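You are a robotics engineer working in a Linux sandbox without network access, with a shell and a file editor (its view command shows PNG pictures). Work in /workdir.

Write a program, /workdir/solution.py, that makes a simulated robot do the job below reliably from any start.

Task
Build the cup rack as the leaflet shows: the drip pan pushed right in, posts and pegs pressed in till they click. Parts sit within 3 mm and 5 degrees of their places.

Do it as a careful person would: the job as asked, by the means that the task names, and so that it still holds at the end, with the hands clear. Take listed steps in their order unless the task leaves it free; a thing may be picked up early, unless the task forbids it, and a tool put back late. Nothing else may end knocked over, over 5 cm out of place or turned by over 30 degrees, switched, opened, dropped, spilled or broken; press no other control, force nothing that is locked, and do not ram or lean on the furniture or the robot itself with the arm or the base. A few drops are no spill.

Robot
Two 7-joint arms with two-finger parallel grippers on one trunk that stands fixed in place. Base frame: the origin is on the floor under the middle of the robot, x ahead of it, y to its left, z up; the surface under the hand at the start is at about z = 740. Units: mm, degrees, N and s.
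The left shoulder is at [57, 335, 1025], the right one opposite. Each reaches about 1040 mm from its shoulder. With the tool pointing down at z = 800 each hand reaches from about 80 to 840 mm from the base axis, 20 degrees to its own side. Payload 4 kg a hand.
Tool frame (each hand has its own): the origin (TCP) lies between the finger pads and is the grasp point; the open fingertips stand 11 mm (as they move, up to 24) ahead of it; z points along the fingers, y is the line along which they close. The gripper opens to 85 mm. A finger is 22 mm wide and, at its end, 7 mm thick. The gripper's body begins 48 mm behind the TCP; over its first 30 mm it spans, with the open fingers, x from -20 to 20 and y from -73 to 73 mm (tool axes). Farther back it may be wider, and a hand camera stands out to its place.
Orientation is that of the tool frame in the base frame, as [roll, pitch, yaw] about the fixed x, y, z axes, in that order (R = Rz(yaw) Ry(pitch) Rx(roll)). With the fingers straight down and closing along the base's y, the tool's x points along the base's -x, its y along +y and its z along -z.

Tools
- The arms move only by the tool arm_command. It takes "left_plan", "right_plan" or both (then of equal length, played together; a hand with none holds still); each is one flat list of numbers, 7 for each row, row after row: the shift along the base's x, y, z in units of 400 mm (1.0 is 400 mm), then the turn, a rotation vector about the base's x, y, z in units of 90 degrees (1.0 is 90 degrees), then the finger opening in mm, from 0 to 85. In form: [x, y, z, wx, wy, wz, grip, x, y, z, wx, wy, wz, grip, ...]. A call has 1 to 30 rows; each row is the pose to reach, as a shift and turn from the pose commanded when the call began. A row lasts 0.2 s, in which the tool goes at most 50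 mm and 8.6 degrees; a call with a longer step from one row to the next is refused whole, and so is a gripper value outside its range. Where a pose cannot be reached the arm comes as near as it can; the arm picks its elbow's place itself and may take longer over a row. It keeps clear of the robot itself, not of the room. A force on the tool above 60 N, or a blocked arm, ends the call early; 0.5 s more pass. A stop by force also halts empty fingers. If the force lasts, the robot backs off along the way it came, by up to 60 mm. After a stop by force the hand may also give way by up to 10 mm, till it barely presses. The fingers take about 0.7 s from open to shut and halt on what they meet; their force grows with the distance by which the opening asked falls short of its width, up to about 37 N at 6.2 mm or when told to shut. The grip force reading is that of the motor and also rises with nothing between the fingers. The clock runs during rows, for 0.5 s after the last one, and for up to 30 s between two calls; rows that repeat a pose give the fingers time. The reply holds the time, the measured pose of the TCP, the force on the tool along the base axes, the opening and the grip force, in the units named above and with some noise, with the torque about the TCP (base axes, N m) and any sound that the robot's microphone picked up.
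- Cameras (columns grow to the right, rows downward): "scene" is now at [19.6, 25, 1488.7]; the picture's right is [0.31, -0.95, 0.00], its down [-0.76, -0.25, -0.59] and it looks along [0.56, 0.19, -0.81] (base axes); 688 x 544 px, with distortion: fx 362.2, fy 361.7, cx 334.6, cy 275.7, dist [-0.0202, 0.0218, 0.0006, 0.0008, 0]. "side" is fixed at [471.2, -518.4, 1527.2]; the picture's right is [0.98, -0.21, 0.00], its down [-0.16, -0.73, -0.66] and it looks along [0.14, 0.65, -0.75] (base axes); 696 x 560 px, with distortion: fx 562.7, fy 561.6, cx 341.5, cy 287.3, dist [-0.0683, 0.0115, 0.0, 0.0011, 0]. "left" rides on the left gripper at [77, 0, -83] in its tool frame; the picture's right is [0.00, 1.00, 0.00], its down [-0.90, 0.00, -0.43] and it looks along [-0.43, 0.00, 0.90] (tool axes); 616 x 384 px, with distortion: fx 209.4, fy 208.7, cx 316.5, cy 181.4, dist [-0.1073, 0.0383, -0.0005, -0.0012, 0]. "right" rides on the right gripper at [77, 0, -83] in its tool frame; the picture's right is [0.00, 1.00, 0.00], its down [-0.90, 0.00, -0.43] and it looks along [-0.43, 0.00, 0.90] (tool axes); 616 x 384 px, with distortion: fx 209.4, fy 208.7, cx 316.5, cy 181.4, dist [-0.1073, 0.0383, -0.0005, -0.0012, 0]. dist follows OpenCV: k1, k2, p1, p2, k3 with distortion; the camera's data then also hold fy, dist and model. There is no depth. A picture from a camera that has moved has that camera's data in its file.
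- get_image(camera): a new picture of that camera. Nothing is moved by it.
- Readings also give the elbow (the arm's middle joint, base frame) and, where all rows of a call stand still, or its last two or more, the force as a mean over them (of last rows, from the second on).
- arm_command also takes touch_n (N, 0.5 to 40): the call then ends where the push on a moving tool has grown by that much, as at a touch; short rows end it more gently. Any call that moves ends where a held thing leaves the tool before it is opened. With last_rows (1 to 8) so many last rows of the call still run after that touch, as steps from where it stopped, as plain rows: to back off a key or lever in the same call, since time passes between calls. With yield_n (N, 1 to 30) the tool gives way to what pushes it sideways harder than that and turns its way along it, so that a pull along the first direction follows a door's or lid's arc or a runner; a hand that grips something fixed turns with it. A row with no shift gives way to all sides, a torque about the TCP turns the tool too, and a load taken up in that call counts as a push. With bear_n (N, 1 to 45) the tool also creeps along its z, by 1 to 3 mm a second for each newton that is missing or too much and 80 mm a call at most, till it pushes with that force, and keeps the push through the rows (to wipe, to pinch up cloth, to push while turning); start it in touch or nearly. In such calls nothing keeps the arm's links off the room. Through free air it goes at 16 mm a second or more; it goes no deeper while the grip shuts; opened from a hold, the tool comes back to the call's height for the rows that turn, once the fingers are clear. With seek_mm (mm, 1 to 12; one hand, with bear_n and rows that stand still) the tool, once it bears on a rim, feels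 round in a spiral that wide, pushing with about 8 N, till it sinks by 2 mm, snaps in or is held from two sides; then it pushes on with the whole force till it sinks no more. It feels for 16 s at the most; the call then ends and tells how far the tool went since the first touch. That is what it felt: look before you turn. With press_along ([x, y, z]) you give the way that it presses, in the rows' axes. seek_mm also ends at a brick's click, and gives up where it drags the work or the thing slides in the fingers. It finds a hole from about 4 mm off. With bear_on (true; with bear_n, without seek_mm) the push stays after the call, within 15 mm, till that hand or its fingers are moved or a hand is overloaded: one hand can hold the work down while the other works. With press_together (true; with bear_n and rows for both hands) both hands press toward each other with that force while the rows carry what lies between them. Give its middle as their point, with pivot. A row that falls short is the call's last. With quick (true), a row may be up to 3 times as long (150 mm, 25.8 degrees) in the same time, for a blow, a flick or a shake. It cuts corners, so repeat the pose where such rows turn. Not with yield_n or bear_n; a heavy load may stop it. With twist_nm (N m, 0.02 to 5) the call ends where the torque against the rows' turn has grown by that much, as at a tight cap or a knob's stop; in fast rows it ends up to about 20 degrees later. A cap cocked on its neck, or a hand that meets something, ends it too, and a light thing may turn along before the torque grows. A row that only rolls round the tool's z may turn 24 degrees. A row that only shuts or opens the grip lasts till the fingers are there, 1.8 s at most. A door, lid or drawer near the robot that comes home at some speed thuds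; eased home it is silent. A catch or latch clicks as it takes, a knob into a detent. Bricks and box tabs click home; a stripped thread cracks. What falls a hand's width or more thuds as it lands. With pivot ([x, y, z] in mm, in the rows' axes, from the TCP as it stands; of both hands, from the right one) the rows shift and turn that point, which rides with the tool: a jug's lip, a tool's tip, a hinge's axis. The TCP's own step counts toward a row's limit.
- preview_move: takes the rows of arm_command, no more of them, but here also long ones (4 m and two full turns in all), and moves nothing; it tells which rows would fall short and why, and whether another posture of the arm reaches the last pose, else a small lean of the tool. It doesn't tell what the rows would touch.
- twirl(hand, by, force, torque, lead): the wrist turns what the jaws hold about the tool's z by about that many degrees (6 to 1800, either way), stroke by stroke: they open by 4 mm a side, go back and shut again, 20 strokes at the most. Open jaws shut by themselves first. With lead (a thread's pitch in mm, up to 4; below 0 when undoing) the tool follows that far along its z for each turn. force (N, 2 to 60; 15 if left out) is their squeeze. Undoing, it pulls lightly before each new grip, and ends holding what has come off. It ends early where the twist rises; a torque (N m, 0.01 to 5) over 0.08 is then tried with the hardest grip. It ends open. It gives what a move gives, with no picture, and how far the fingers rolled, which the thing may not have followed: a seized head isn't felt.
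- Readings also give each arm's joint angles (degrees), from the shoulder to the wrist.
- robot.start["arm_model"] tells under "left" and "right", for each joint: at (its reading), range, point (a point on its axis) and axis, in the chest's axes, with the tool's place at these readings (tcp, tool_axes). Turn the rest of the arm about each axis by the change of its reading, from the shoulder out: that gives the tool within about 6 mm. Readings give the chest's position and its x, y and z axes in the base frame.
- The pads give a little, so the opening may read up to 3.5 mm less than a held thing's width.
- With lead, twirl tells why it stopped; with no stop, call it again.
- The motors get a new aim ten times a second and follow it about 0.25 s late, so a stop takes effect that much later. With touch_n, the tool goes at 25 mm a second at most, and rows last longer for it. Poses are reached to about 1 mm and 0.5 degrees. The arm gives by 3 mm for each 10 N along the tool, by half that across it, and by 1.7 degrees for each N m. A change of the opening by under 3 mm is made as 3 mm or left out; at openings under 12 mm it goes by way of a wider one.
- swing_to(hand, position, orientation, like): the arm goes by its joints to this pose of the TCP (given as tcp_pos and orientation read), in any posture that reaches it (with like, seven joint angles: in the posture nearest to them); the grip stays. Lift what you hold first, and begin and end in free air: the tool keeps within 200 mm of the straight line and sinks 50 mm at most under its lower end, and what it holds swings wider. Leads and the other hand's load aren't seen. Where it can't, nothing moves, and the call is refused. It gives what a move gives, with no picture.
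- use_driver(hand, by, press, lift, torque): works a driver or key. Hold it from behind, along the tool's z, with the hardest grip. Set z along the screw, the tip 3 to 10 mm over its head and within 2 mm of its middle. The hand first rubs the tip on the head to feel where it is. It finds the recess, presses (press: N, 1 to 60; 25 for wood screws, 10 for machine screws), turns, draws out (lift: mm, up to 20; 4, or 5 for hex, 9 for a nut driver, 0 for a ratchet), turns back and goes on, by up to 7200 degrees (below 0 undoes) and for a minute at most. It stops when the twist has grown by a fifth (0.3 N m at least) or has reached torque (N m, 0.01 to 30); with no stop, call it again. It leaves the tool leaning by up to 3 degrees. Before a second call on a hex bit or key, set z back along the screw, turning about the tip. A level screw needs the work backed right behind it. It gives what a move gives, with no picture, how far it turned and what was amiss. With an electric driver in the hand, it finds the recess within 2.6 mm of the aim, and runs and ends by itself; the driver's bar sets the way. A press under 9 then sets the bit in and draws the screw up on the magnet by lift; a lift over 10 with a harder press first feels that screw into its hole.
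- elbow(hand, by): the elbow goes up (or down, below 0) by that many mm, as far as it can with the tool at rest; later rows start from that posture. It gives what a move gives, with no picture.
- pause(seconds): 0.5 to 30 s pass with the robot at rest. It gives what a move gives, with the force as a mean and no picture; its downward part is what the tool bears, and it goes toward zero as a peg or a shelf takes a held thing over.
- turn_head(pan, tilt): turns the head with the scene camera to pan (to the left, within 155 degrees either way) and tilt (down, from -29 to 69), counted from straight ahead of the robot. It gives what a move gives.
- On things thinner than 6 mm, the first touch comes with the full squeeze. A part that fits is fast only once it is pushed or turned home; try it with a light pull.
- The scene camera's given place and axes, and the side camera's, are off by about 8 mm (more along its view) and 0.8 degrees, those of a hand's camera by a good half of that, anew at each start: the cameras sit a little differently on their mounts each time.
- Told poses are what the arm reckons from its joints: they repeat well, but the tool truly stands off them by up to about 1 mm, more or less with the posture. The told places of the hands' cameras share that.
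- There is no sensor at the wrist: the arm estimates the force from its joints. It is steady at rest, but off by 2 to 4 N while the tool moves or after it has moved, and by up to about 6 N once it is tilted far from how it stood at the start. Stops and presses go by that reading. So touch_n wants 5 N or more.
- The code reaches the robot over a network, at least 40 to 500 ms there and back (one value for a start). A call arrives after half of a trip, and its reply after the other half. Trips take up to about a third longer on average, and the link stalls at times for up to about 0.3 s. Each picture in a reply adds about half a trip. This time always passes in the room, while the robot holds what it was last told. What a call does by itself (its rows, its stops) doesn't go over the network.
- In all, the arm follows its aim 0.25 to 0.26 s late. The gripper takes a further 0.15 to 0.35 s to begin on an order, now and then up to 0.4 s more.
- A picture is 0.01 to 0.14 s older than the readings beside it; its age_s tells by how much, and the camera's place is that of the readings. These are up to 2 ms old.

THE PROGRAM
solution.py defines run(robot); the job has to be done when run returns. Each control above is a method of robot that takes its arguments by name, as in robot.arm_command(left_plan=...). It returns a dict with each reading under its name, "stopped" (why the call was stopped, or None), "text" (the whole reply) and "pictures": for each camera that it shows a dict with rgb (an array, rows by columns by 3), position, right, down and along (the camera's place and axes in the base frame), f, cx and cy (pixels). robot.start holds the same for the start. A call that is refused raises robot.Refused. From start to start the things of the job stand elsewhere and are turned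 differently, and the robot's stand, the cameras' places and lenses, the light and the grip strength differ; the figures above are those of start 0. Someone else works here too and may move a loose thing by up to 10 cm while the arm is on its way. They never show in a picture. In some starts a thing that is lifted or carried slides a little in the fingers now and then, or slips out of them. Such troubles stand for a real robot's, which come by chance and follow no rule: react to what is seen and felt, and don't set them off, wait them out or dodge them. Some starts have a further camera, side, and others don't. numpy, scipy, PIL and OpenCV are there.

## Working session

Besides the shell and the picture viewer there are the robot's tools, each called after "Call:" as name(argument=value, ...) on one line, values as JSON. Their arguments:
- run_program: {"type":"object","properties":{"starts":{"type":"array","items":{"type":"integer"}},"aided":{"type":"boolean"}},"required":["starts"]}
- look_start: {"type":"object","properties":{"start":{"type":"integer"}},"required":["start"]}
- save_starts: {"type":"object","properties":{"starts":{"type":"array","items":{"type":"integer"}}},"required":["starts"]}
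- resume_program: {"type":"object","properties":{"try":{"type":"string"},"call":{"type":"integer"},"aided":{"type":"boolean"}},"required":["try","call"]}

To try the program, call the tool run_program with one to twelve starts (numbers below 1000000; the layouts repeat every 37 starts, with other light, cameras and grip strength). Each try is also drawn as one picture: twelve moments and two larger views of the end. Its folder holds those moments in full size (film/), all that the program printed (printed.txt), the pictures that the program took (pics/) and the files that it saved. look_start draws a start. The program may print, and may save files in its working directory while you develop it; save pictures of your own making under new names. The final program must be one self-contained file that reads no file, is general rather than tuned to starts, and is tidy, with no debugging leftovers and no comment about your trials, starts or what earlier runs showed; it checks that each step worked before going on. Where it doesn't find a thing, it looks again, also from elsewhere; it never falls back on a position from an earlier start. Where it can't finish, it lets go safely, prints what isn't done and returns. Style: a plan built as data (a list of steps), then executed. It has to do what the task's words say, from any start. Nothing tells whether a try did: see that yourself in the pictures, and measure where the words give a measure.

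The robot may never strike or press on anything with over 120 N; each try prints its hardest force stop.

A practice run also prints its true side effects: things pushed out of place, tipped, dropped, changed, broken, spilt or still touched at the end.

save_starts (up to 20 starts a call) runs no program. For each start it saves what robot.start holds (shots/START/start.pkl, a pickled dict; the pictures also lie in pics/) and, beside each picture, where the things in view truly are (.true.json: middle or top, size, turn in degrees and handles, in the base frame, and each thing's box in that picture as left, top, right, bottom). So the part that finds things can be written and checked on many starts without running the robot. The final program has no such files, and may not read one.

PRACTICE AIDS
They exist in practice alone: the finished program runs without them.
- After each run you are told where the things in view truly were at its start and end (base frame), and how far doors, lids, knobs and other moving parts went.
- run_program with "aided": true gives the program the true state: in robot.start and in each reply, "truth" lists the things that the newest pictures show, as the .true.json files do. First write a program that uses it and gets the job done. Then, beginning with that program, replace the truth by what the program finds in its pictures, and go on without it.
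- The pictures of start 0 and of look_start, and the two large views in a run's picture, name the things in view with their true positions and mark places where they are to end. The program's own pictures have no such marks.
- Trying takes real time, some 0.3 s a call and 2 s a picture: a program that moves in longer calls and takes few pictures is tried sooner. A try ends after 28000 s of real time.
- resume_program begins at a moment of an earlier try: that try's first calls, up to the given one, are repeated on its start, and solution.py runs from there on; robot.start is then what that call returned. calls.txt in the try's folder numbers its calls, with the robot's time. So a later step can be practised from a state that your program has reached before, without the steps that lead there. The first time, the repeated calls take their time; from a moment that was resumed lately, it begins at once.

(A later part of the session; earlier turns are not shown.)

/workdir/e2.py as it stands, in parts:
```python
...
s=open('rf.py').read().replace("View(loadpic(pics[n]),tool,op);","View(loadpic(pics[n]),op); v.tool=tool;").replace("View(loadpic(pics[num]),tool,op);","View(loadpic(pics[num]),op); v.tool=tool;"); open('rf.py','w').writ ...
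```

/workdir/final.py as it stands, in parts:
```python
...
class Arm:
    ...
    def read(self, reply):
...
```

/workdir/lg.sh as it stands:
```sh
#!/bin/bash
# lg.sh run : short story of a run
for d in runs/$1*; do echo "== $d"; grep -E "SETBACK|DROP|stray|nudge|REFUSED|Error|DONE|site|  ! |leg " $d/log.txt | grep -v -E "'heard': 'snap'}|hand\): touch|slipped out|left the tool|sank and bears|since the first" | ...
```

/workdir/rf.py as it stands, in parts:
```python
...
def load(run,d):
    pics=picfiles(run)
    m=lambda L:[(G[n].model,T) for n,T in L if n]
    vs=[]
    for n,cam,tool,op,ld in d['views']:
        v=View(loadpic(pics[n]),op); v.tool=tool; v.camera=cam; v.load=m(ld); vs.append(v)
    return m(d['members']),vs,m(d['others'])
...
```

Call:
run_program(starts=[84,85,87,89,90,91,92,96,97,100], aided=true)

```text
start 84: the program ran to its end; ended at 836 s after 399 calls; force stops 0; side effects: none; picture: runs/030_start84/film.png
truly, at the start (base frame, mm): cup rack base middle [522.0, 247.0, 768.0], turned -140.0 degrees; drip pan middle [712.0, -56.0, 755.0], turned -90.0 degrees; saucer comb middle [825.0, 574.0, 763.0], turned 32.0 degrees; chopstick holder middle [738.0, -199.0, 780.0], turned -96.0 degrees; divider middle [498.0, 70.0, 789.0], turned -91.0 degrees; upper tier middle [502.0, 599.0, 752.0], turned -47.0 degrees; carrying bar middle [771.0, 344.0, 757.0], turned 175.0 degrees; carrying bar middle [707.0, 179.0, 757.0], turned -170.0 degrees; rack post middle [586.0, -31.0, 816.0], turned 95.0 degrees; rack post middle [591.0, -91.0, 816.0], turned 95.0 degrees; rack post middle [596.0, -150.0, 816.0], turned 95.0 degrees; rack post middle [602.0, -210.0, 816.0], turned 95.0 degrees; cup peg middle [439.0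, -5.0, 748.0], turned 61.0 degrees; cup peg middle [470.0, -51.0, 748.0], turned 70.0 degrees; cup peg middle [475.0, -189.0, 748.0], turned -46.0 degrees; post block middle [572.0, -122.0, 752.0], turned -85.0 degrees
truly, at the end (base frame, mm): cup rack base middle [403.0, 245.0, 768.0], turned -30.0 degrees; drip pan middle [395.0, 231.0, 759.0], turned -30.0 degrees; saucer comb middle [402.0, 245.0, 791.0], turned -30.0 degrees; chopstick holder middle [506.0, 185.0, 785.0], turned -30.0 degrees; divider middle [511.0, 183.0, 794.0], turned 150.0 degrees; upper tier middle [403.0, 245.0, 893.0], turned 150.0 degrees; carrying bar middle [309.0, 299.0, 922.0], turned -29.0 degrees; carrying bar middle [497.0, 191.0, 922.0], turned 150.0 degrees; rack post middle [525.0, 241.0, 848.0], turned 150.0 degrees; rack post middle [468.0, 141.0, 848.0], turned 150.0 degrees; rack post middle [338.0, 348.0, 848.0], turned 31.0 degrees; rack post middle [280.0, 248.0, 848.0], turned -90.0 degrees; cup peg middle [456.0, 215.0, 919.0], turned -35.0 degrees; cup peg middle [351.0, 275.0, 919.0], turned 52.0 degrees; cup peg middle [403.0, 245.0, 919.0], turned -171.0 degrees; sealing ring middle [544.0, -445.0, 754.0], turned 90.0 degrees
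The rack is built.

start 85: the program ran to its end; ended at 832 s after 429 calls; force stops 0; side effects: none; picture: runs/030_start85/film.png
truly, at the start (base frame, mm): cup rack base middle [559.0, 194.0, 768.0], turned -143.0 degrees; drip pan middle [724.0, -115.0, 755.0], turned -90.0 degrees; saucer comb middle [817.0, 559.0, 763.0], turned -44.0 degrees; chopstick holder middle [724.0, -261.0, 780.0], turned -106.0 degrees; divider middle [476.0, 19.0, 789.0], turned -91.0 degrees; upper tier middle [527.0, 513.0, 752.0], turned 57.0 degrees; carrying bar middle [736.0, 268.0, 757.0], turned -179.0 degrees; carrying bar middle [735.0, 106.0, 757.0], turned 171.0 degrees; rack post middle [591.0, -50.0, 816.0], turned 90.0 degrees; rack post middle [591.0, -110.0, 816.0], turned 90.0 degrees; rack post middle [591.0, -170.0, 816.0], turned 90.0 degrees; rack post middle [591.0, -230.0, 816.0], turned 90.0 degrees; cup peg middle [513.0, -89.0, 748.0], turned 169.0 degrees; cup peg middle [486.0, -199.0, 748.0], turned 105.0 degrees; cup peg middle [556.0, -277.0, 748.0], turned -98.0 degrees; post block middle [569.0, -140.0, 752.0], turned -90.0 degrees
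truly, at the end (base frame, mm): cup rack base middle [406.0, 122.0, 768.0], turned -141.0 degrees; drip pan middle [398.0, 135.0, 759.0], turned -141.0 degrees; saucer comb middle [407.0, 121.0, 791.0], turned 39.0 degrees; chopstick holder middle [314.0, 46.0, 785.0], turned -141.0 degrees; divider middle [311.0, 44.0, 794.0], turned 39.0 degrees; upper tier middle [407.0, 122.0, 893.0], turned -141.0 degrees; carrying bar middle [323.0, 54.0, 922.0], turned 39.0 degrees; carrying bar middle [491.0, 190.0, 922.0], turned -141.0 degrees; rack post middle [527.0, 145.0, 848.0], turned 39.0 degrees; rack post middle [453.0, 235.0, 848.0], turned 38.0 degrees; rack post middle [286.0, 99.0, 848.0], turned 38.0 degrees; rack post middle [359.0, 9.0, 848.0], turned 39.0 degrees; cup peg middle [454.0, 159.0, 919.0], turned -152.0 degrees; cup peg middle [360.0, 84.0, 919.0], turned -130.0 degrees; cup peg middle [407.0, 122.0, 919.0], turned -132.0 degrees; sealing ring middle [544.0, -495.0, 754.0], turned 90.0 degrees
The rack is built.

start 87: the program ran to its end; ended at 1134 s after 525 calls; force stops 0; side effects: none; picture: runs/030_start87/film.png
truly, at the start (base frame, mm): cup rack base middle [515.0, 151.0, 768.0], turned -178.0 degrees; drip pan middle [765.0, -120.0, 755.0], turned -92.0 degrees; saucer comb middle [733.0, 580.0, 763.0], turned 89.0 degrees; chopstick holder middle [796.0, -266.0, 780.0], turned -101.0 degrees; divider middle [647.0, 8.0, 789.0], turned -102.0 degrees; upper tier middle [512.0, 412.0, 752.0], turned 107.0 degrees; carrying bar middle [703.0, 141.0, 757.0], turned 2.0 degrees; carrying bar middle [756.0, 305.0, 757.0], turned -25.0 degrees; rack post middle [651.0, -92.0, 816.0], turned 92.0 degrees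; rack post middle [653.0, -152.0, 816.0], turned 92.0 degrees; rack post middle [655.0, -212.0, 816.0], turned 92.0 degrees; rack post middle [658.0, -272.0, 816.0], turned 92.0 degrees; cup peg middle [498.0, -92.0, 748.0], turned -148.0 degrees; cup peg middle [577.0, -190.0, 748.0], turned -162.0 degrees; cup peg middle [501.0, -198.0, 748.0], turned 163.0 degrees; slotted block middle [647.0, 8.0, 752.0], turned -102.0 degrees
truly, at the end (base frame, mm): cup rack base middle [461.0, 143.0, 768.0], turned -30.0 degrees; drip pan middle [453.0, 130.0, 759.0], turned -30.0 degrees; saucer comb middle [461.0, 143.0, 791.0], turned -30.0 degrees; chopstick holder middle [565.0, 84.0, 785.0], turned -30.0 degrees; divider middle [569.0, 83.0, 794.0], turned -30.0 degrees; upper tier middle [461.0, 144.0, 893.0], turned -30.0 degrees; carrying bar middle [554.0, 89.0, 922.0], turned -30.0 degrees; carrying bar middle [367.0, 198.0, 922.0], turned 150.0 degrees; rack post middle [396.0, 247.0, 848.0], turned 30.0 degrees; rack post middle [525.0, 39.0, 848.0], turned 150.0 degrees; rack post middle [583.0, 139.0, 848.0], turned 167.0 degrees; rack post middle [338.0, 147.0, 848.0], turned -118.0 degrees; cup peg middle [513.0, 114.0, 919.0], turned -39.0 degrees; cup peg middle [409.0, 174.0, 919.0], turned -23.0 degrees; cup peg middle [461.0, 144.0, 919.0], turned -23.0 degrees; sealing ring middle [594.0, -495.0, 754.0], turned 90.0 degrees
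Setback: the post has slipped out of the fingers
Setback: the fingers do not get hold of the upper tier
The rack is built.

start 89: the program ran to its end; ended at 700 s after 376 calls; force stops 0; side effects: none; picture: runs/030_start89/film.png
truly, at the start (base frame, mm): cup rack base middle [611.0, 201.0, 768.0], turned -91.0 degrees; drip pan middle [724.0, -115.0, 755.0], turned -90.0 degrees; saucer comb middle [801.0, 533.0, 763.0], turned -1.0 degrees; chopstick holder middle [889.0, -155.0, 780.0], turned 94.0 degrees; divider middle [555.0, 27.0, 789.0], turned -70.0 degrees; upper tier middle [541.0, 538.0, 752.0], turned 71.0 degrees; carrying bar middle [440.0, 265.0, 757.0], turned 110.0 degrees; carrying bar middle [743.0, 173.0, 757.0], turned -11.0 degrees; rack post middle [609.0, -71.0, 816.0], turned 93.0 degrees; rack post middle [612.0, -131.0, 816.0], turned 93.0 degrees; rack post middle [614.0, -191.0, 816.0], turned 93.0 degrees; rack post middle [617.0, -251.0, 816.0], turned 93.0 degrees; cup peg middle [502.0, -96.0, 748.0], turned -173.0 degrees; cup peg middle [567.0, -163.0, 782.0], turned 93.0 degrees; cup peg middle [482.0, -245.0, 748.0], turned -130.0 degrees; slotted block middle [555.0, 27.0, 752.0], turned -70.0 degrees
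truly, at the end (base frame, mm): cup rack base middle [402.0, 39.0, 768.0], turned -130.0 degrees; drip pan middle [389.0, 48.0, 759.0], turned -130.0 degrees; saucer comb middle [401.0, 39.0, 791.0], turned 50.0 degrees; chopstick holder middle [325.0, -52.0, 785.0], turned -130.0 degrees; divider middle [322.0, -56.0, 794.0], turned -130.0 degrees; upper tier middle [402.0, 39.0, 893.0], turned -130.0 degrees; carrying bar middle [332.0, -43.0, 922.0], turned 50.0 degrees; carrying bar middle [471.0, 122.0, 922.0], turned 50.0 degrees; rack post middle [427.0, 159.0, 848.0], turned 50.0 degrees; rack post middle [377.0, -81.0, 848.0], turned 50.0 degrees; rack post middle [288.0, -6.0, 848.0], turned 50.0 degrees; rack post middle [516.0, 84.0, 848.0], turned 50.0 degrees; cup peg middle [402.0, 39.0, 919.0], turned -123.0 degrees; cup peg middle [363.0, -7.0, 919.0], turned 34.0 degrees; cup peg middle [441.0, 85.0, 919.0], turned -131.0 degrees; sealing ring middle [544.0, -495.0, 754.0], turned 90.0 degrees
The rack is built.

start 90: the program ran to its end; ended at 887 s after 470 calls; force stops 0; side effects: none; picture: runs/030_start90/film.png
truly, at the start (base frame, mm): cup rack base middle [640.0, 139.0, 768.0], turned -91.0 degrees; drip pan middle [713.0, -138.0, 755.0], turned -89.0 degrees; saucer comb middle [768.0, 478.0, 763.0], turned 145.0 degrees; chopstick holder middle [740.0, -318.0, 780.0], turned 88.0 degrees; divider middle [426.0, 28.0, 789.0], turned -71.0 degrees; upper tier middle [489.0, 460.0, 752.0], turned -154.0 degrees; carrying bar middle [761.0, 159.0, 757.0], turned -175.0 degrees; carrying bar middle [421.0, 235.0, 757.0], turned 108.0 degrees; rack post middle [591.0, -100.0, 816.0], turned 90.0 degrees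; rack post middle [591.0, -160.0, 816.0], turned 90.0 degrees; rack post middle [591.0, -220.0, 816.0], turned 90.0 degrees; rack post middle [591.0, -280.0, 816.0], turned 90.0 degrees; cup peg middle [464.0, -148.0, 748.0], turned -144.0 degrees; cup peg middle [511.0, -172.0, 748.0], turned 170.0 degrees; cup peg middle [521.0, -329.0, 748.0], turned -140.0 degrees; post block middle [569.0, -190.0, 752.0], turned -90.0 degrees
truly, at the end (base frame, mm): cup rack base middle [405.0, 160.0, 768.0], turned -140.0 degrees; drip pan middle [395.0, 172.0, 759.0], turned -140.0 degrees; saucer comb middle [405.0, 160.0, 791.0], turned 40.0 degrees; chopstick holder middle [314.0, 82.0, 785.0], turned -140.0 degrees; divider middle [312.0, 80.0, 794.0], turned -140.0 degrees; upper tier middle [406.0, 160.0, 893.0], turned 40.0 degrees; carrying bar middle [488.0, 229.0, 922.0], turned -140.0 degrees; carrying bar middle [323.0, 91.0, 922.0], turned -140.0 degrees; rack post middle [285.0, 135.0, 848.0], turned 40.0 degrees; rack post middle [360.0, 46.0, 848.0], turned 50.0 degrees; rack post middle [451.0, 274.0, 848.0], turned -140.0 degrees; rack post middle [525.0, 185.0, 848.0], turned 101.0 degrees; cup peg middle [360.0, 121.0, 919.0], turned -129.0 degrees; cup peg middle [452.0, 198.0, 919.0], turned -150.0 degrees; cup peg middle [406.0, 159.0, 919.0], turned -151.0 degrees; sealing ring middle [544.0, -545.0, 754.0], turned 90.0 degrees
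Setback: the saucer comb has slipped out of the fingers
The rack is built.

start 91: the program ran to its end; ended at 893 s after 481 calls; force stops 0; side effects: none; picture: runs/030_start91/film.png
truly, at the start (base frame, mm): cup rack base middle [432.0, 177.0, 768.0], turned -170.0 degrees; drip pan middle [822.0, -119.0, 755.0], turned -87.0 degrees; saucer comb middle [813.0, 532.0, 763.0], turned 32.0 degrees; chopstick holder middle [635.0, -180.0, 780.0], turned -109.0 degrees; divider middle [561.0, 22.0, 789.0], turned -76.0 degrees; upper tier middle [538.0, 486.0, 752.0], turned 56.0 degrees; carrying bar middle [731.0, 221.0, 757.0], turned 160.0 degrees; carrying bar middle [679.0, 35.0, 757.0], turned -167.0 degrees; rack post middle [548.0, -52.0, 816.0], turned 87.0 degrees; rack post middle [545.0, -112.0, 816.0], turned 87.0 degrees; rack post middle [541.0, -172.0, 816.0], turned 87.0 degrees; rack post middle [538.0, -231.0, 816.0], turned 87.0 degrees; cup peg middle [390.0, -101.0, 748.0], turned -154.0 degrees; cup peg middle [450.0, -141.0, 748.0], turned -42.0 degrees; cup peg middle [458.0, -188.0, 748.0], turned -165.0 degrees; slotted block middle [561.0, 22.0, 752.0], turned -76.0 degrees
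truly, at the end (base frame, mm): cup rack base middle [422.0, 182.0, 768.0], turned -39.0 degrees; drip pan middle [412.0, 170.0, 759.0], turned -39.0 degrees; saucer comb middle [422.0, 182.0, 791.0], turned -40.0 degrees; chopstick holder middle [515.0, 106.0, 785.0], turned -39.0 degrees; divider middle [517.0, 104.0, 794.0], turned 141.0 degrees; upper tier middle [422.0, 181.0, 893.0], turned -39.0 degrees; carrying bar middle [505.0, 113.0, 922.0], turned -39.0 degrees; carrying bar middle [338.0, 250.0, 922.0], turned 141.0 degrees; rack post middle [543.0, 158.0, 848.0], turned 141.0 degrees; rack post middle [302.0, 205.0, 848.0], turned 151.0 degrees; rack post middle [375.0, 295.0, 848.0], turned 141.0 degrees; rack post middle [469.0, 68.0, 848.0], turned 141.0 degrees; cup peg middle [468.0, 143.0, 919.0], turned -45.0 degrees; cup peg middle [422.0, 181.0, 919.0], turned 89.0 degrees; cup peg middle [375.0, 219.0, 919.0], turned -34.0 degrees; sealing ring middle [544.0, -495.0, 754.0], turned 90.0 degrees
Setback: the fingers do not get hold of the peg
Setback: the peg was hemmed in
The rack is built.

start 92: the program ran to its end; ended at 1620 s after 720 calls; force stops 0; side effects: none; picture: runs/030_start92/film.png
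truly, at the start (base frame, mm): cup rack base middle [576.0, 133.0, 768.0], turned -3.0 degrees; drip pan middle [700.0, -228.0, 755.0], turned -91.0 degrees; saucer comb middle [815.0, 460.0, 763.0], turned 82.0 degrees; chopstick holder middle [931.0, -209.0, 780.0], turned 27.0 degrees; divider middle [543.0, -95.0, 789.0], turned -91.0 degrees; upper tier middle [561.0, 421.0, 752.0], turned 36.0 degrees; carrying bar middle [746.0, 229.0, 757.0], turned -179.0 degrees; carrying bar middle [486.0, 0.0, 757.0], turned -63.0 degrees; rack post middle [586.0, -183.0, 816.0], turned 91.0 degrees; rack post middle [586.0, -243.0, 816.0], turned 91.0 degrees; rack post middle [587.0, -303.0, 816.0], turned 91.0 degrees; rack post middle [587.0, -363.0, 816.0], turned 91.0 degrees; cup peg middle [458.0, -123.0, 748.0], turned -103.0 degrees; cup peg middle [450.0, -211.0, 748.0], turned 152.0 degrees; cup peg middle [455.0, -326.0, 748.0], turned 170.0 degrees; slotted block middle [543.0, -95.0, 752.0], turned -91.0 degrees
truly, at the end (base frame, mm): cup rack base middle [321.0, 179.0, 768.0], turned 89.0 degrees; drip pan middle [336.0, 181.0, 759.0], turned 89.0 degrees; saucer comb middle [321.0, 180.0, 791.0], turned -90.0 degrees; chopstick holder middle [323.0, 299.0, 785.0], turned 89.0 degrees; divider middle [323.0, 303.0, 794.0], turned 89.0 degrees; upper tier middle [320.0, 179.0, 893.0], turned 89.0 degrees; carrying bar middle [322.0, 287.0, 922.0], turned 89.0 degrees; carrying bar middle [319.0, 71.0, 922.0], turned -91.0 degrees; rack post middle [380.0, 287.0, 848.0], turned 0.0 degrees; rack post middle [377.0, 71.0, 848.0], turned -91.0 degrees; rack post middle [264.0, 288.0, 848.0], turned -91.0 degrees; rack post middle [261.0, 72.0,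 848.0], turned -91.0 degrees; cup peg middle [320.0, 119.0, 919.0], turned 82.0 degrees; cup peg middle [321.0, 239.0, 919.0], turned 90.0 degrees; cup peg middle [320.0, 179.0, 919.0], turned 80.0 degrees; sealing ring middle [544.0, -595.0, 754.0], turned 90.0 degrees
Setback: no chopstick holder is to be seen
Setback: no chopstick holder is to be seen
Setback: no chopstick holder is to be seen
Setback: no chopstick holder is to be seen
Setback: the right hand does not get to its place
Setback: the fingers do not get hold of the chopstick holder
The rack is built.

start 96: the program ran to its end; ended at 791 s after 423 calls; force stops 0; side effects: none; picture: runs/030_start96/film.png
truly, at the start (base frame, mm): cup rack base middle [576.0, 142.0, 768.0], turned 41.0 degrees; drip pan middle [786.0, -188.0, 755.0], turned -95.0 degrees; saucer comb middle [817.0, 507.0, 763.0], turned 44.0 degrees; chopstick holder middle [482.0, -265.0, 780.0], turned 168.0 degrees; divider middle [584.0, -35.0, 789.0], turned -90.0 degrees; upper tier middle [562.0, 488.0, 752.0], turned -63.0 degrees; carrying bar middle [793.0, 193.0, 757.0], turned -177.0 degrees; carrying bar middle [692.0, -34.0, 757.0], turned 75.0 degrees; rack post middle [641.0, -100.0, 816.0], turned 90.0 degrees; rack post middle [641.0, -160.0, 816.0], turned 90.0 degrees; rack post middle [641.0, -220.0, 816.0], turned 90.0 degrees; rack post middle [641.0, -280.0, 816.0], turned 90.0 degrees; cup peg middle [501.0, -155.0, 748.0], turned 142.0 degrees; cup peg middle [595.0, -190.0, 782.0], turned 90.0 degrees; cup peg middle [602.0, -350.0, 748.0], turned -153.0 degrees; post block middle [619.0, -190.0, 752.0], turned -90.0 degrees
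truly, at the end (base frame, mm): cup rack base middle [462.0, 62.0, 768.0], turned -130.0 degrees; drip pan middle [449.0, 70.0, 759.0], turned -130.0 degrees; saucer comb middle [463.0, 62.0, 791.0], turned -130.0 degrees; chopstick holder middle [385.0, -30.0, 785.0], turned -130.0 degrees; divider middle [382.0, -34.0, 794.0], turned -130.0 degrees; upper tier middle [462.0, 62.0, 893.0], turned 50.0 degrees; carrying bar middle [531.0, 145.0, 922.0], turned 50.0 degrees; carrying bar middle [393.0, -21.0, 922.0], turned -130.0 degrees; rack post middle [348.0, 16.0, 848.0], turned 50.0 degrees; rack post middle [486.0, 182.0, 848.0], turned 51.0 degrees; rack post middle [437.0, -59.0, 848.0], turned 50.0 degrees; rack post middle [575.0, 107.0, 848.0], turned 170.0 degrees; cup peg middle [462.0, 62.0, 919.0], turned -138.0 degrees; cup peg middle [424.0, 16.0, 919.0], turned 44.0 degrees; cup peg middle [501.0, 108.0, 919.0], turned -124.0 degrees; sealing ring middle [538.0, -541.0, 754.0], turned 81.0 degrees
Setback: the carrying bar is not where it was
The rack is built.

start 97: the program ran to its end; ended at 897 s after 457 calls; force stops 0; side effects: none; picture: runs/030_start97/film.png
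truly, at the start (base frame, mm): cup rack base middle [447.0, 249.0, 768.0], turned -116.0 degrees; drip pan middle [770.0, -128.0, 755.0], turned 147.0 degrees; saucer comb middle [720.0, 631.0, 763.0], turned -143.0 degrees; chopstick holder middle [374.0, -50.0, 780.0], turned 21.0 degrees; divider middle [630.0, 180.0, 789.0], turned -88.0 degrees; upper tier middle [470.0, 534.0, 752.0], turned 89.0 degrees; carrying bar middle [693.0, 370.0, 757.0], turned 82.0 degrees; carrying bar middle [665.0, 73.0, 757.0], turned -83.0 degrees; rack post middle [590.0, -12.0, 816.0], turned 88.0 degrees; rack post middle [588.0, -72.0, 816.0], turned 88.0 degrees; rack post middle [585.0, -132.0, 816.0], turned 88.0 degrees; rack post middle [583.0, -192.0, 816.0], turned 88.0 degrees; cup peg middle [377.0, 36.0, 748.0], turned 126.0 degrees; cup peg middle [541.0, -100.0, 782.0], turned 88.0 degrees; cup peg middle [547.0, -239.0, 748.0], turned 45.0 degrees; post block middle [565.0, -101.0, 752.0], turned -92.0 degrees
truly, at the end (base frame, mm): cup rack base middle [401.0, 246.0, 768.0], turned -40.0 degrees; drip pan middle [390.0, 234.0, 759.0], turned -40.0 degrees; saucer comb middle [401.0, 246.0, 791.0], turned -40.0 degrees; chopstick holder middle [492.0, 168.0, 785.0], turned -40.0 degrees; divider middle [496.0, 165.0, 794.0], turned -40.0 degrees; upper tier middle [401.0, 246.0, 893.0], turned -40.0 degrees; carrying bar middle [484.0, 176.0, 922.0], turned -40.0 degrees; carrying bar middle [319.0, 316.0, 922.0], turned 140.0 degrees; rack post middle [521.0, 220.0, 848.0], turned 140.0 degrees; rack post middle [446.0, 132.0, 848.0], turned 139.0 degrees; rack post middle [356.0, 360.0, 848.0], turned -40.0 degrees; rack post middle [281.0, 271.0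, 848.0], turned -71.0 degrees; cup peg middle [401.0, 246.0, 919.0], turned -47.0 degrees; cup peg middle [447.0, 207.0, 919.0], turned -145.0 degrees; cup peg middle [356.0, 285.0, 919.0], turned 58.0 degrees; sealing ring middle [525.0, -455.0, 754.0], turned 88.0 degrees
Setback: the saucer comb has slipped out of the fingers
The rack is built.

start 100: the program ran to its end; ended at 722 s after 399 calls; force stops 0; side effects: none; picture: runs/030_start100/film.png
truly, at the start (base frame, mm): cup rack base middle [582.0, 147.0, 768.0], turned -104.0 degrees; drip pan middle [761.0, -149.0, 755.0], turned 179.0 degrees; saucer comb middle [754.0, 492.0, 763.0], turned 171.0 degrees; chopstick holder middle [726.0, -308.0, 780.0], turned -124.0 degrees; divider middle [476.0, -54.0, 789.0], turned -96.0 degrees; upper tier middle [490.0, 457.0, 752.0], turned 65.0 degrees; carrying bar middle [737.0, 292.0, 757.0], turned 177.0 degrees; carrying bar middle [724.0, 94.0, 757.0], turned -174.0 degrees; rack post middle [613.0, -105.0, 816.0], turned 94.0 degrees; rack post middle [617.0, -165.0, 816.0], turned 94.0 degrees; rack post middle [621.0, -225.0, 816.0], turned 94.0 degrees; rack post middle [625.0, -284.0, 816.0], turned 94.0 degrees; cup peg middle [533.0, -126.0, 748.0], turned -172.0 degrees; cup peg middle [527.0, -206.0, 748.0], turned 174.0 degrees; cup peg middle [487.0, -302.0, 748.0], turned 123.0 degrees; post block middle [597.0, -196.0, 752.0], turned -86.0 degrees
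truly, at the end (base frame, mm): cup rack base middle [425.0, 77.0, 768.0], turned -131.0 degrees; drip pan middle [413.0, 86.0, 759.0], turned -131.0 degrees; saucer comb middle [425.0, 76.0, 791.0], turned -130.0 degrees; chopstick holder middle [347.0, -14.0, 785.0], turned -131.0 degrees; divider middle [344.0, -18.0, 794.0], turned -131.0 degrees; upper tier middle [425.0, 76.0, 893.0], turned -131.0 degrees; carrying bar middle [355.0, -5.0, 922.0], turned 49.0 degrees; carrying bar middle [496.0, 158.0, 922.0], turned -131.0 degrees; rack post middle [311.0, 32.0, 848.0], turned 50.0 degrees; rack post middle [451.0, 196.0, 848.0], turned 169.0 degrees; rack post middle [399.0, -43.0, 848.0], turned 49.0 degrees; rack post middle [539.0, 121.0, 848.0], turned 110.0 degrees; cup peg middle [465.0, 122.0, 919.0], turned -127.0 degrees; cup peg middle [386.0, 31.0, 919.0], turned -126.0 degrees; cup peg middle [426.0, 76.0, 919.0], turned -141.0 degrees; sealing ring middle [544.0, -545.0, 754.0], turned 90.0 degrees
The rack is built.
```

```bash
cd /workdir && ./lg.sh 030_start92 120; python3 chk.py 030 | sed 's/, /,/g' | cut -c1-130; grep -n -E "look round|found chop|stray|SETBACK|leg chop|locate chop|REFUSED|  ! " runs/030_start92/log.txt | grep -v -E "snap|touch|sank" | cut -c1-190 | head -50
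```

```text
== runs/030_start92

  #38 site 25 [320 180] 90 | base ..drip .sauc 
  #102 X no chopstick holder is to be seen | ^^^..
  #268 ! reach (row 24: joint 6, 7 at its end (1 is at the shoulder); short by 3 mm and 4 degrees)'} | 
  #270 ! reach (row 1: joint 6, 7 at its end (1 is at the shoulder); short by 3 mm and 8 degrees)'} | 
  #272 REFUSED swing_to it found no way there; nothing moved | 
  #273 ! reach (row 1: joint 6, 7 at its end (1 is at the shoulder); short by 3 mm and 8 degrees)'} | 
  #273 X right hand does not get to its place | 
  #276 ! reach (row 1: joint 6, 7 at its end (1 is at the shoulder); short by 29 mm and 1 degrees)'} | 
  #278 ! reach (row 1: joint 6, 7 at its end (1 is at the shoulder); short by 32 mm and 1 degrees)'} | 
  #280 REFUSED swing_to it found no way there; nothing moved | 
  #281 ! reach (row 1: joint 6, 7 at its end (1 is at the shoulder); short by 32 mm and 1 degrees)'} | 
  #288 ! reach (row 1: joint 6, 7 at its end (1 is at the shoulder); short by 34 mm and 8 degrees)'} | 
  #290 ! reach (row 1: joint 6, 7 at its end (1 is at the shoulder); short by 30 mm and 7 degrees)'} | 
  #326 stray chopstick holder 0 0 [447 127 764] [1 0 0] | .
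  #336 X fingers do not get hold of the chopstick holder | 
  #375 stray chopstick holder 0 0 [446 144 767] [-1 -0 0] | ...chop .divi .post .post .post .post .uppe ..peg ..peg ..peg .carr .carr 
030_start100 drip[0.7,-0.5] sauc[0.5,0.1] chop[0.3,-0.7] divi[1.6,-0.4] [-0.0 0.3 -0.7] right [3.5 0.0 77.8] 0.00 0
030_start84 drip[-0.1,-0.9] sauc[-1.0,-0.3] chop[-0.2,-0.8] divi[1.4,-0.0] [0.3 -0.2 -0.1] right [3.5 -41.8 84.3] 0.00 0
030_start85 drip[-1.6,-0.6] sauc[0.2,1.0] chop[0.4,0.6] divi[0.3,0.3] [0.3 0.6 1.3] right [3.5 -41.8 84.3] 0.00 0
030_start87 drip[-0.0,-0.5] sauc[0.4,-0.3] chop[0.7,0.7] divi[0.9,1.8] [-0.3 0.5 -0.3] right [8.2 -41.8 86.4] 16.00 0
030_start89 drip[1.5,-0.7] sauc[0.6,-0.8] chop[-0.1,-0.2] divi[1.2,0.1] [0.4 -0.2 0.1] right [3.5 7.7 80.3] 32.00 0
030_start90 drip[0.2,-1.1] sauc[0.3,-0.5] chop[0.8,0.7] divi[-0.1,1.0] [0.4 -0.3 -0.7] right [3.5 41.8 84.3] 0.00 0
030_start91 drip[-0.6,-0.1] sauc[-0.4,0.5] chop[0.4,0.5] divi[-0.5,0.3] [0.4 -0.0 -0.1] right [3.5 0.0 77.8] 0.00 0
030_start92 drip[2.0,-0.5] sauc[0.8,-0.5] chop[0.5,-1.1] divi[0.8,-1.0] [0.7 -1.0 0.7] right [3.5 0.0 77.8] 0.28 0
030_start96 drip[1.9,-0.2] sauc[-0.9,0.7] chop[0.4,-0.3] divi[1.7,0.0] [0.5 0.5 0.2] right [3.5 0.0 77.8] 0.00 0
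030_start97 drip[-0.8,-1.3] sauc[-0.2,0.0] chop[0.4,-0.7] divi[1.7,-0.4] [0.6 0.6 -0.3] left [3.5 0.0 77.8] 0.00 0
34:#23 27s look round [686.6 -70.7] ['chopstick holder']
160:#102 250s SETBACK no chopstick holder is to be seen
182:#125 284s look round [407.4 391.3] ['chopstick holder']
210:#139 320s SETBACK no chopstick holder is to be seen
233:#164 382s look round [673.0 320.1] ['chopstick holder']
261:#178 424s SETBACK no chopstick holder is to be seen
284:#202 484s look round [820.8 393.5] ['chopstick holder']
302:#205 499s SETBACK no chopstick holder is to be seen
321:#227 548s look round [785.8 -271.5] ['chopstick holder']
343:#234 576s found chopstick holder 0.69 [932.3 -208.8 740.0] 27.26 [0.0 0.0 1.0]
346:#234 576s leg chopstick holder 61.18 right [-4.3 -41.8 88.8] 46.00 None
350:#238 594s locate chopstick holder 0.68 [-0.3 -0.6 0.0 -0.0 0.0 0.3]
361:#253 621s locate chopstick holder 0.72 [0.6 -0.6 0.0 -0.0 0.0 -0.3]
363:#253 621s leg chopstick holder 2.05 right [3.5 0.0 77.8] 0.00 0
367:#260 638s locate chopstick holder 0.67 [0.0 0.2 -0.0 -0.0 0.0 -0.1]
375:#268 667s   ! None {'right hand out of reach, approached as far as the arm can': 'row 24 (row 24: joint 6, 7 at its end (1 is at the shoulder); short by 3.0 mm and 4.0 degrees)'}
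379:#270 670s   ! None {'right hand out of reach, approached as far as the arm can': 'row 1 (row 1: joint 6, 7 at its end (1 is at the shoulder); short by 3.0 mm and 8.0 degrees)'}
382:#272 671s REFUSED swing_to it found no way there; nothing moved
384:#273 672s   ! None {'right hand out of reach, approached as far as the arm can': 'row 1 (row 1: joint 6, 7 at its end (1 is at the shoulder); short by 3.0 mm and 8.0 degrees)'}
386:#273 672s SETBACK the right hand does not get to its place
391:#276 675s   ! None {'right hand out of reach, approached as far as the arm can': 'row 1 (row 1: joint 6, 7 at its end (1 is at the shoulder); short by 29.0 mm and 1.0 degrees)'}
395:#278 678s   ! None {'right hand out of reach, approached as far as the arm can': 'row 1 (row 1: joint 6, 7 at its end (1 is at the shoulder); short by 32.0 mm and 1.0 degrees)'}
398:#280 679s REFUSED swing_to it found no way there; nothing moved
400:#281 680s   ! None {'right hand out of reach, approached as far as the arm can': 'row 1 (row 1: joint 6, 7 at its end (1 is at the shoulder); short by 32.0 mm and 1.0 degrees)'}
410:#288 691s   ! None {'right hand out of reach, approached as far as the arm can': 'row 1 (row 1: joint 6, 7 at its end (1 is at the shoulder); short by 34.0 mm and 8.0 degrees)'}
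415:#290 693s   ! None {'right hand out of reach, approached as far as the arm can': 'row 1 (row 1: joint 6, 7 at its end (1 is at the shoulder); short by 30.0 mm and 7.0 degrees)'}
440:#314 735s look round [358.6 148.2] ['chopstick holder']
466:#326 772s stray chopstick holder 0.55 0.86 [447.7 127.0 764.9] [1.0 0.1 0.1]
467:#326 772s found chopstick holder None [428.0 161.7 761.4] 88.42 [1.0 0.1 0.1]
472:#326 772s leg chopstick holder 42.13 right [11.3 -41.8 88.8] 38.78 None
477:#330 807s locate chopstick holder 0.42 [0.1 -0.1 -0.0 0.0 0.0 0.8]
482:#336 818s SETBACK the fingers do not get hold of the chopstick holder
506:#360 850s look round [447.8 126.9] ['chopstick holder']
534:#375 895s stray chopstick holder 0.77 0.85 [446.9 144.3 767.6] [-1.0 -0.0 0.0]
535:#375 895s found chopstick holder None [416.7 118.0 767.3] -15.70 [-1.0 -0.0 0.0]
540:#375 895s leg chopstick holder 55.44 left [-5.3 41.8 86.6] 61.94 0
545:#379 926s locate chopstick holder 0.68 [1.2 2.0 -0.0 0.0 0.0 -0.2]
569:#394 949s leg chopstick holder 4.97 right [-1.2 -41.8 86.4] 13.80 0
574:#397 960s locate chopstick holder 0.66 [0.3 -0.2 0.0 -0.0 0.0 0.1]
598:#412 984s leg chopstick holder 3.47 right [3.5 0.0 77.8] 0.28 0
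601:#414 988s locate chopstick holder 0.71 [-0.3 -0.3 0.1 -0.0 -0.0 -0.0]
643:#442 1044s locate chopstick holder 0.72 [0.9 -0.2 0.0 0.0 0.0 -0.1]
648:#444 1047s locate chopstick holder 0.75 [-0.4 0.2 0.0 -0.0 -0.0 0.0]
653:#449 1056s locate chopstick holder 0.73 [-0.1 0.5 0.0 -0.0 -0.0 0.2]
```

View /workdir/runs/030_start92/film.png

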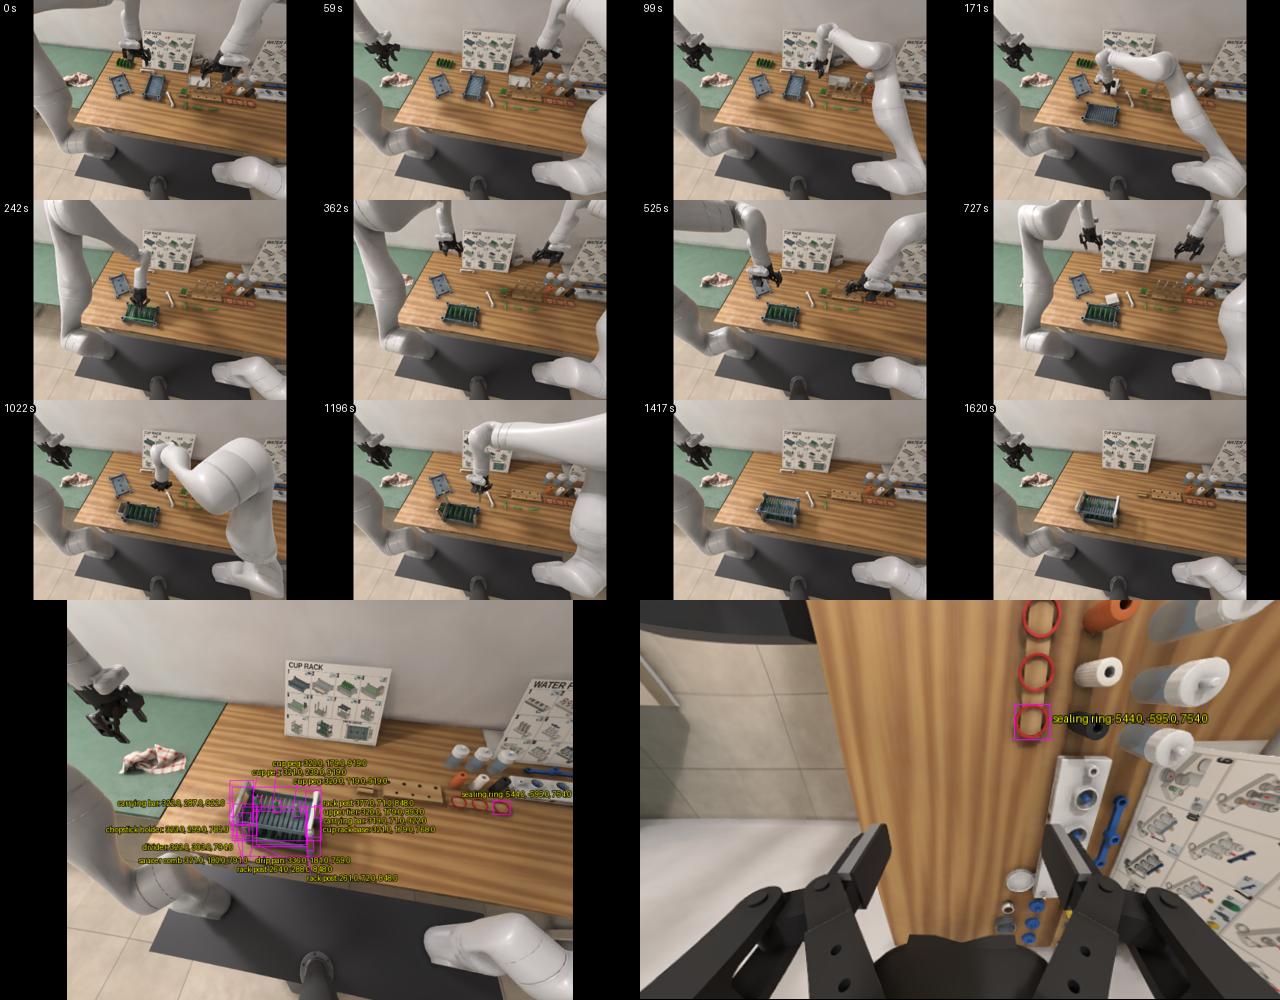

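```bash
cd /workdir && sed -n 363,420p runs/030_start92/log.txt | grep -v "  ! " | cut -c1-170; cat rf.py; ls runs/030_start92/*.pkl | tr '\n' ' '
```

```text
#253 621s leg chopstick holder 2.05 right [3.5 0.0 77.8] 0.00 0
#253 621s    path 66.60 102.00 204 877.84
#253 621s    path 66.60 17.57 204 877.84
#259 638s travel right [534.1 159.4 877.8] (0.89 0.23) [38.9 63.9 -28.2 34.6 -154.9 -85.2 -144.8]
#260 638s locate chopstick holder 0.67 [0.0 0.2 -0.0 -0.0 0.0 -0.1]
#262 642s lower [-0.3 -0.4 0.1] [-1.0 -0.3 1.9]
#263 644s grip 46.10 [-0.3 0.3 1.0] 39.70
#265 646s hold chopstick holder 0.57 33 0.63 [1.6 0.3 -0.1] [0.1 0.3 0.0] 46.10
#265 646s       true-est [-0.3 -0.3 0.6] tilt 0/0.4 yaw -0.2
#265 646s vantage 0.00 581.79
#265 646s    path 1654.90 16.55 221.29 928.95
#265 646s    path 1654.25 16.59 221.29 928.95
#268 667s travel right [320.9 162.6 928.9] (36.97 80.47) [32.3 83.6 -117.2 71.1 -87.1 -117.5 175.1]
#269 668s elbow [31.8 82.4 -114.8 70.9 -89.1 -115.8 175.2]
#269 668s    path 515.45 0 204 928.95
#270 670s travel right [320.9 162.6 928.9] (36.72 79.97) [32.2 83.5 -117.1 71.3 -87.3 -117.5 175.4]
#271 671s elbow [31.9 82.9 -115.8 71.2 -88.4 -116.5 175.4]
#272 671s REFUSED swing_to it found no way there; nothing moved
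#272 671s    path 507.06 0 204 928.95
#273 672s travel right [320.9 162.6 928.9] (35.37 79.87) [32.3 83.6 -117.1 71.5 -87.3 -117.5 175.2]
#273 672s SETBACK the right hand does not get to its place
#274 672s hold chopstick holder 0.64 0 0.64 [0.0 -0.0 -0.2] [0.0 -0.0 -0.0] 46.10
#274 672s       true-est [-0.6 0.4 -0.1] tilt 0/0.2 yaw 0.1
#275 674s elbow [31.9 82.9 -115.8 71.5 -88.6 -116.4 175.2]
#275 674s    path 1032.47 0 212 919.50
#276 675s travel right [533.1 158.9 834.4] (197.62 9.78) [32.1 83.6 -116.9 71.5 -87.1 -117.4 175.4]
#277 676s elbow [31.6 82.7 -115.3 71.6 -88.6 -116.0 175.3]
#277 676s    path 1001.58 0 212 919.40
#278 678s travel right [533.1 158.9 834.4] (194.08 9.18) [31.8 83.8 -117.1 71.5 -86.8 -117.4 175.4]
#279 679s elbow [31.3 83.0 -115.6 71.4 -88.2 -116.1 175.4]
#280 679s REFUSED swing_to it found no way there; nothing moved
#280 679s    path 964.98 0 212 918.20
#281 680s travel right [533.1 158.9 834.4] (190.82 8.68) [31.6 84.0 -117.2 71.2 -86.4 -117.4 175.3]
#282 682s lower [-0.3 -0.4 -127.6] [0.1 -0.3 1.8]
#283 684s lower [-0.5 -0.7 -127.6] [0.0 -0.6 0.4]
#286 688s elbow [31.7 79.4 -116.3 69.0 -90.1 -117.5 175.4]
#287 689s elbow [31.7 79.4 -116.3 69.0 -90.1 -117.5 175.4]
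#287 689s    path 445.68 0.86 384.65 1010.00
#287 689s    path 445.68 0.86 384.65 1010.00
#288 691s travel right [380.0 -230.0 1010.0] (380.22 81.71) [31.7 79.4 -116.3 69.0 -90.1 -117.5 175.4]
#289 692s elbow [31.7 79.4 -116.3 69.0 -90.1 -117.5 175.4]
#289 692s    path 445.68 0.86 384.65 1010.00
#289 692s    path 445.68 0.86 384.65 1010.00
#290 693s travel right [380.0 -230.0 1010.0] (375.07 81.21) [31.0 79.5 -116.5 70.3 -90.6 -117.6 175.1]
#291 694s elbow [31.0 79.5 -116.5 70.2 -90.6 -117.7 175.1]
#292 706s    path 434.50 0.86 379.38 1010.00
#292 706s    path 434.50 0.86 379.38 1010.00
#293 709s travel right [380.0 -230.0 1010.0] (0.62 0.32) [-19.4 9.2 -41.6 106.0 6.4 66.9 155.7]
"""rf.py RUN call[,call..] [size] : overlay of the best fit of each member kind made after those calls (red before, yellow after)"""
from dev import *
G=src('a_geom','b_hand','c_vision','d_arm','e_parts','f_search','g_bench'); globals().update(G)
def fits(run):
    f=open(f'runs/{run}/fits.pkl','rb'); out=[]
    while True:
        try: out.append(pickle.load(f))
        except EOFError: return out
def picfiles(run): return [p for p in sorted(glob.glob(f'runs/{run}/pics/*.png'),key=lambda p:int(p.split('/')[-1].split('_')[0])) if '/000_' not in p]
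def load(run,d):
    pics=picfiles(run)
    m=lambda L:[(G[n].model,T) for n,T in L if n]
    vs=[]
    for n,cam,tool,op,ld in d['views']:
        v=View(loadpic(pics[n]),op); v.tool=tool; v.camera=cam; v.load=m(ld); vs.append(v)
    return m(d['members']),vs,m(d['others'])
def draw(v,members,motion,others,label,size=620):
    uv=[np.vstack([v.project(apply(M@T,v.edge_points(m,M@T,[(a,M@U) for a,U in members if U is not T]+others)[0])) for m,T in members]) for M in (np.eye(4),motion)]
    if not len(uv[1]): return overlay(v.rgb,[],size,label=label,box=[(0,0),(616,384)])
    return overlay(v.rgb,uv,size,25,label,cols=((0,0,255),(0,255,255)))
class _A: pass
def bench_at(run,call=None):
    """bench and views of the first survey update at or after this call"""
    ns=sorted(int(f.split('bench')[-1][:-4]) for f in glob.glob(f'runs/{run}/bench*.pkl')); n=ns[-1] if call is None else min(k for k in ns if k>=call)
    ths,top,clutter,vs=pickle.load(open(f'runs/{run}/bench{n}.pkl','rb')); KINDS={k.name:k for k in G.values() if isinstance(k,Kind)}
    b=Bench(); b.top,b.clutter=top,clutter; b.things=[Thing(KINDS[k],T) for k,T,h in ths]
    for t,(k,T,h) in zip(b.things,ths): t.host=b.things[h] if h is not None else None
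    pics=picfiles(run); arms={}; views=[]
    for num,name,cam,tool,op,wood in vs:
        v=View(loadpic(pics[num]),op); v.tool=tool; v.camera=cam; v.arm=arms.setdefault(name,_A()); v.arm.wood=wood; v.arm.name=name; v.number=num; views.append(v)
    return b,views
def crops(views,point,r=120,size=330,things=()):
    ims=[]
    for v in views:
        loc=apply(inv(v.camera),point); uv=v.pixels(loc)
        if loc[2]<20 or not v.inside(uv,10): continue
        px=r*v.focal[0]/loc[2]; k=size/(2*px); M=np.array([[k,0,size/2-k*uv[0]],[0,k,size/2-k*uv[1]]])
        im=cv2.warpAffine(v.rgb[:,:,::-1],M,(size,size),flags=cv2.INTER_CUBIC)
        for m,T in things:
            for q in v.project(apply(T,v.edge_points(m,T)[0]))@M[:,:2].T+M[:,2]: cv2.circle(im,tuple(map(int,q)),1,(0,255,255),-1)
        cv2.putText(im,str(v.number),(3,14),0,.5,(0,255,255),1); ims.append((norm(loc),im))
    return [im for _,im in sorted(ims,key=lambda e:e[0])]
if __name__=='__main__':
    ims=[]; args=sys.argv[1:]; size=int(args.pop()) if len(args)%2 else 420
    for run,calls in zip(args[::2],args[1::2]):
        best={}
        for d in fits(run):
            key=(d['call'],d['members'][0][0])
            if d['call'] in map(int,calls.split(',')) and (key not in best or d['score']>best[key]['score']): best[key]=d
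        for d in best.values():
            me,vs,ot=load(run,d); ims.append(draw(vs[-1],me,d['motion'],ot,f"#{d['call']} {d['members'][0][0]} {d['score']:.2f}",size))
    cv2.imwrite('v/a.png',tile(ims,3 if len(ims)>4 else 2))
runs/030_start92/bench125.pkl runs/030_start92/bench139.pkl runs/030_start92/bench164.pkl runs/030_start92/bench178.pkl runs/030_start92/bench202.pkl runs/030_start92/bench205.pkl runs/030_start92/bench227.pkl runs/030_start92/bench23.pkl runs/030_start92/bench234.pkl runs/030_start92/bench314.pkl runs/030_start92/bench326.pkl runs/030_start92/bench360.pkl runs/030_start92/bench375.pkl runs/030_start92/bench38.pkl runs/030_start92/bench715.pkl runs/030_start92/fits.pkl runs/030_start92/truth.pkl 
```

```bash
cd /workdir && sed -n 343,362p runs/030_start92/log.txt | grep -v "  ! " | cut -c1-170; python3 - <<'E'
import re,glob
for d in sorted(glob.glob('/workdir/runs/02[1-9]*')+glob.glob('/workdir/runs/03*')):
    try: L=open(d+'/log.txt').read().split('\n')
    except: continue
    out=[]
    for l in L:
        m=re.match(r'#(\d+) \d+s travel (\w+) .*\) \[(.*)\]',l)
        if m:
            j=list(map(float,m[3].split()))
            if j[5]<0 or abs(j[4])>150: out.append(f"{m[1]}{m[2][0]}({j[4]:.0f},{j[5]:.0f})")
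    if out: print(d[14:],len(out),*out[:6])
E
python3 -c "
import pickle;s=pickle.load(open('shots/0/start.pkl','rb'));print(s['arm_model']['right']['range'])"
```

```text
#234 576s found chopstick holder 0.69 [932.3 -208.8 740.0] 27.26 [0.0 0.0 1.0]
#234 576s    path 1930.55 0 937.31 902.11
#234 576s    path 4811.57 0 647.22 994.41
#234 576s leg chopstick holder 61.18 right [-4.3 -41.8 88.8] 46.00 None
#234 576s    path 65364.97 102.00 212 870.49
#234 576s    path 165.54 0 208 870.49
#237 594s travel right [909.2 -267.7 870.5] (0.79 0.14) [-11.1 63.5 -19.9 54.0 -16.3 25.7 48.0]
#238 594s locate chopstick holder 0.68 [-0.3 -0.6 0.0 -0.0 0.0 0.3]
#240 598s lower [0.7 -0.2 2.7] [-0.3 -2.0 0.4]
#241 600s grip 2.70 [-0.5 -0.9 0.2] 35.00
#243 601s hold chopstick holder 0.64 0 0.64 [-0.5 -0.1 -0.4] [0.1 -0.1 -0.1] 2.70
#243 601s       true-est [-1.1 0.3 -0.3] tilt 0/0.1 yaw 0.3
#243 601s    path 4833.24 0 624.24 1053.78
#247 613s elbow [47.3 50.4 15.4 91.0 -85.1 -10.7 56.5]
#248 615s travel right [525.4 118.1 842.9] (0.50 0.36) [65.7 48.5 6.5 93.6 -107.7 -37.2 57.5]
#249 615s hold chopstick holder 0.71 0 0.71 [-0.2 0.0 -0.2] [0.1 -0.0 -0.0] 2.70
#249 615s       true-est [-0.1 0.6 0.2] tilt 0/0.5 yaw -0.1
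#250 618s lower [-0.0 -0.3 -1.0] [1.4 -1.6 1.1]
#253 621s locate chopstick holder 0.72 [0.6 -0.6 0.0 -0.0 0.0 -0.3]
#253 621s    path 1206.94 0 266.61 910.11
030_start92 10 248r(-108,-37) 259r(-155,-85) 268r(-87,-118) 270r(-87,-118) 273r(-87,-118) 276r(-87,-117)
[[-175.0, 175.0], [-126.0, 126.0], [-175.0, 175.0], [2.0, 145.0], [-175.0, 175.0], [-117.0, 117.0], [-175.0, 175.0]]
```

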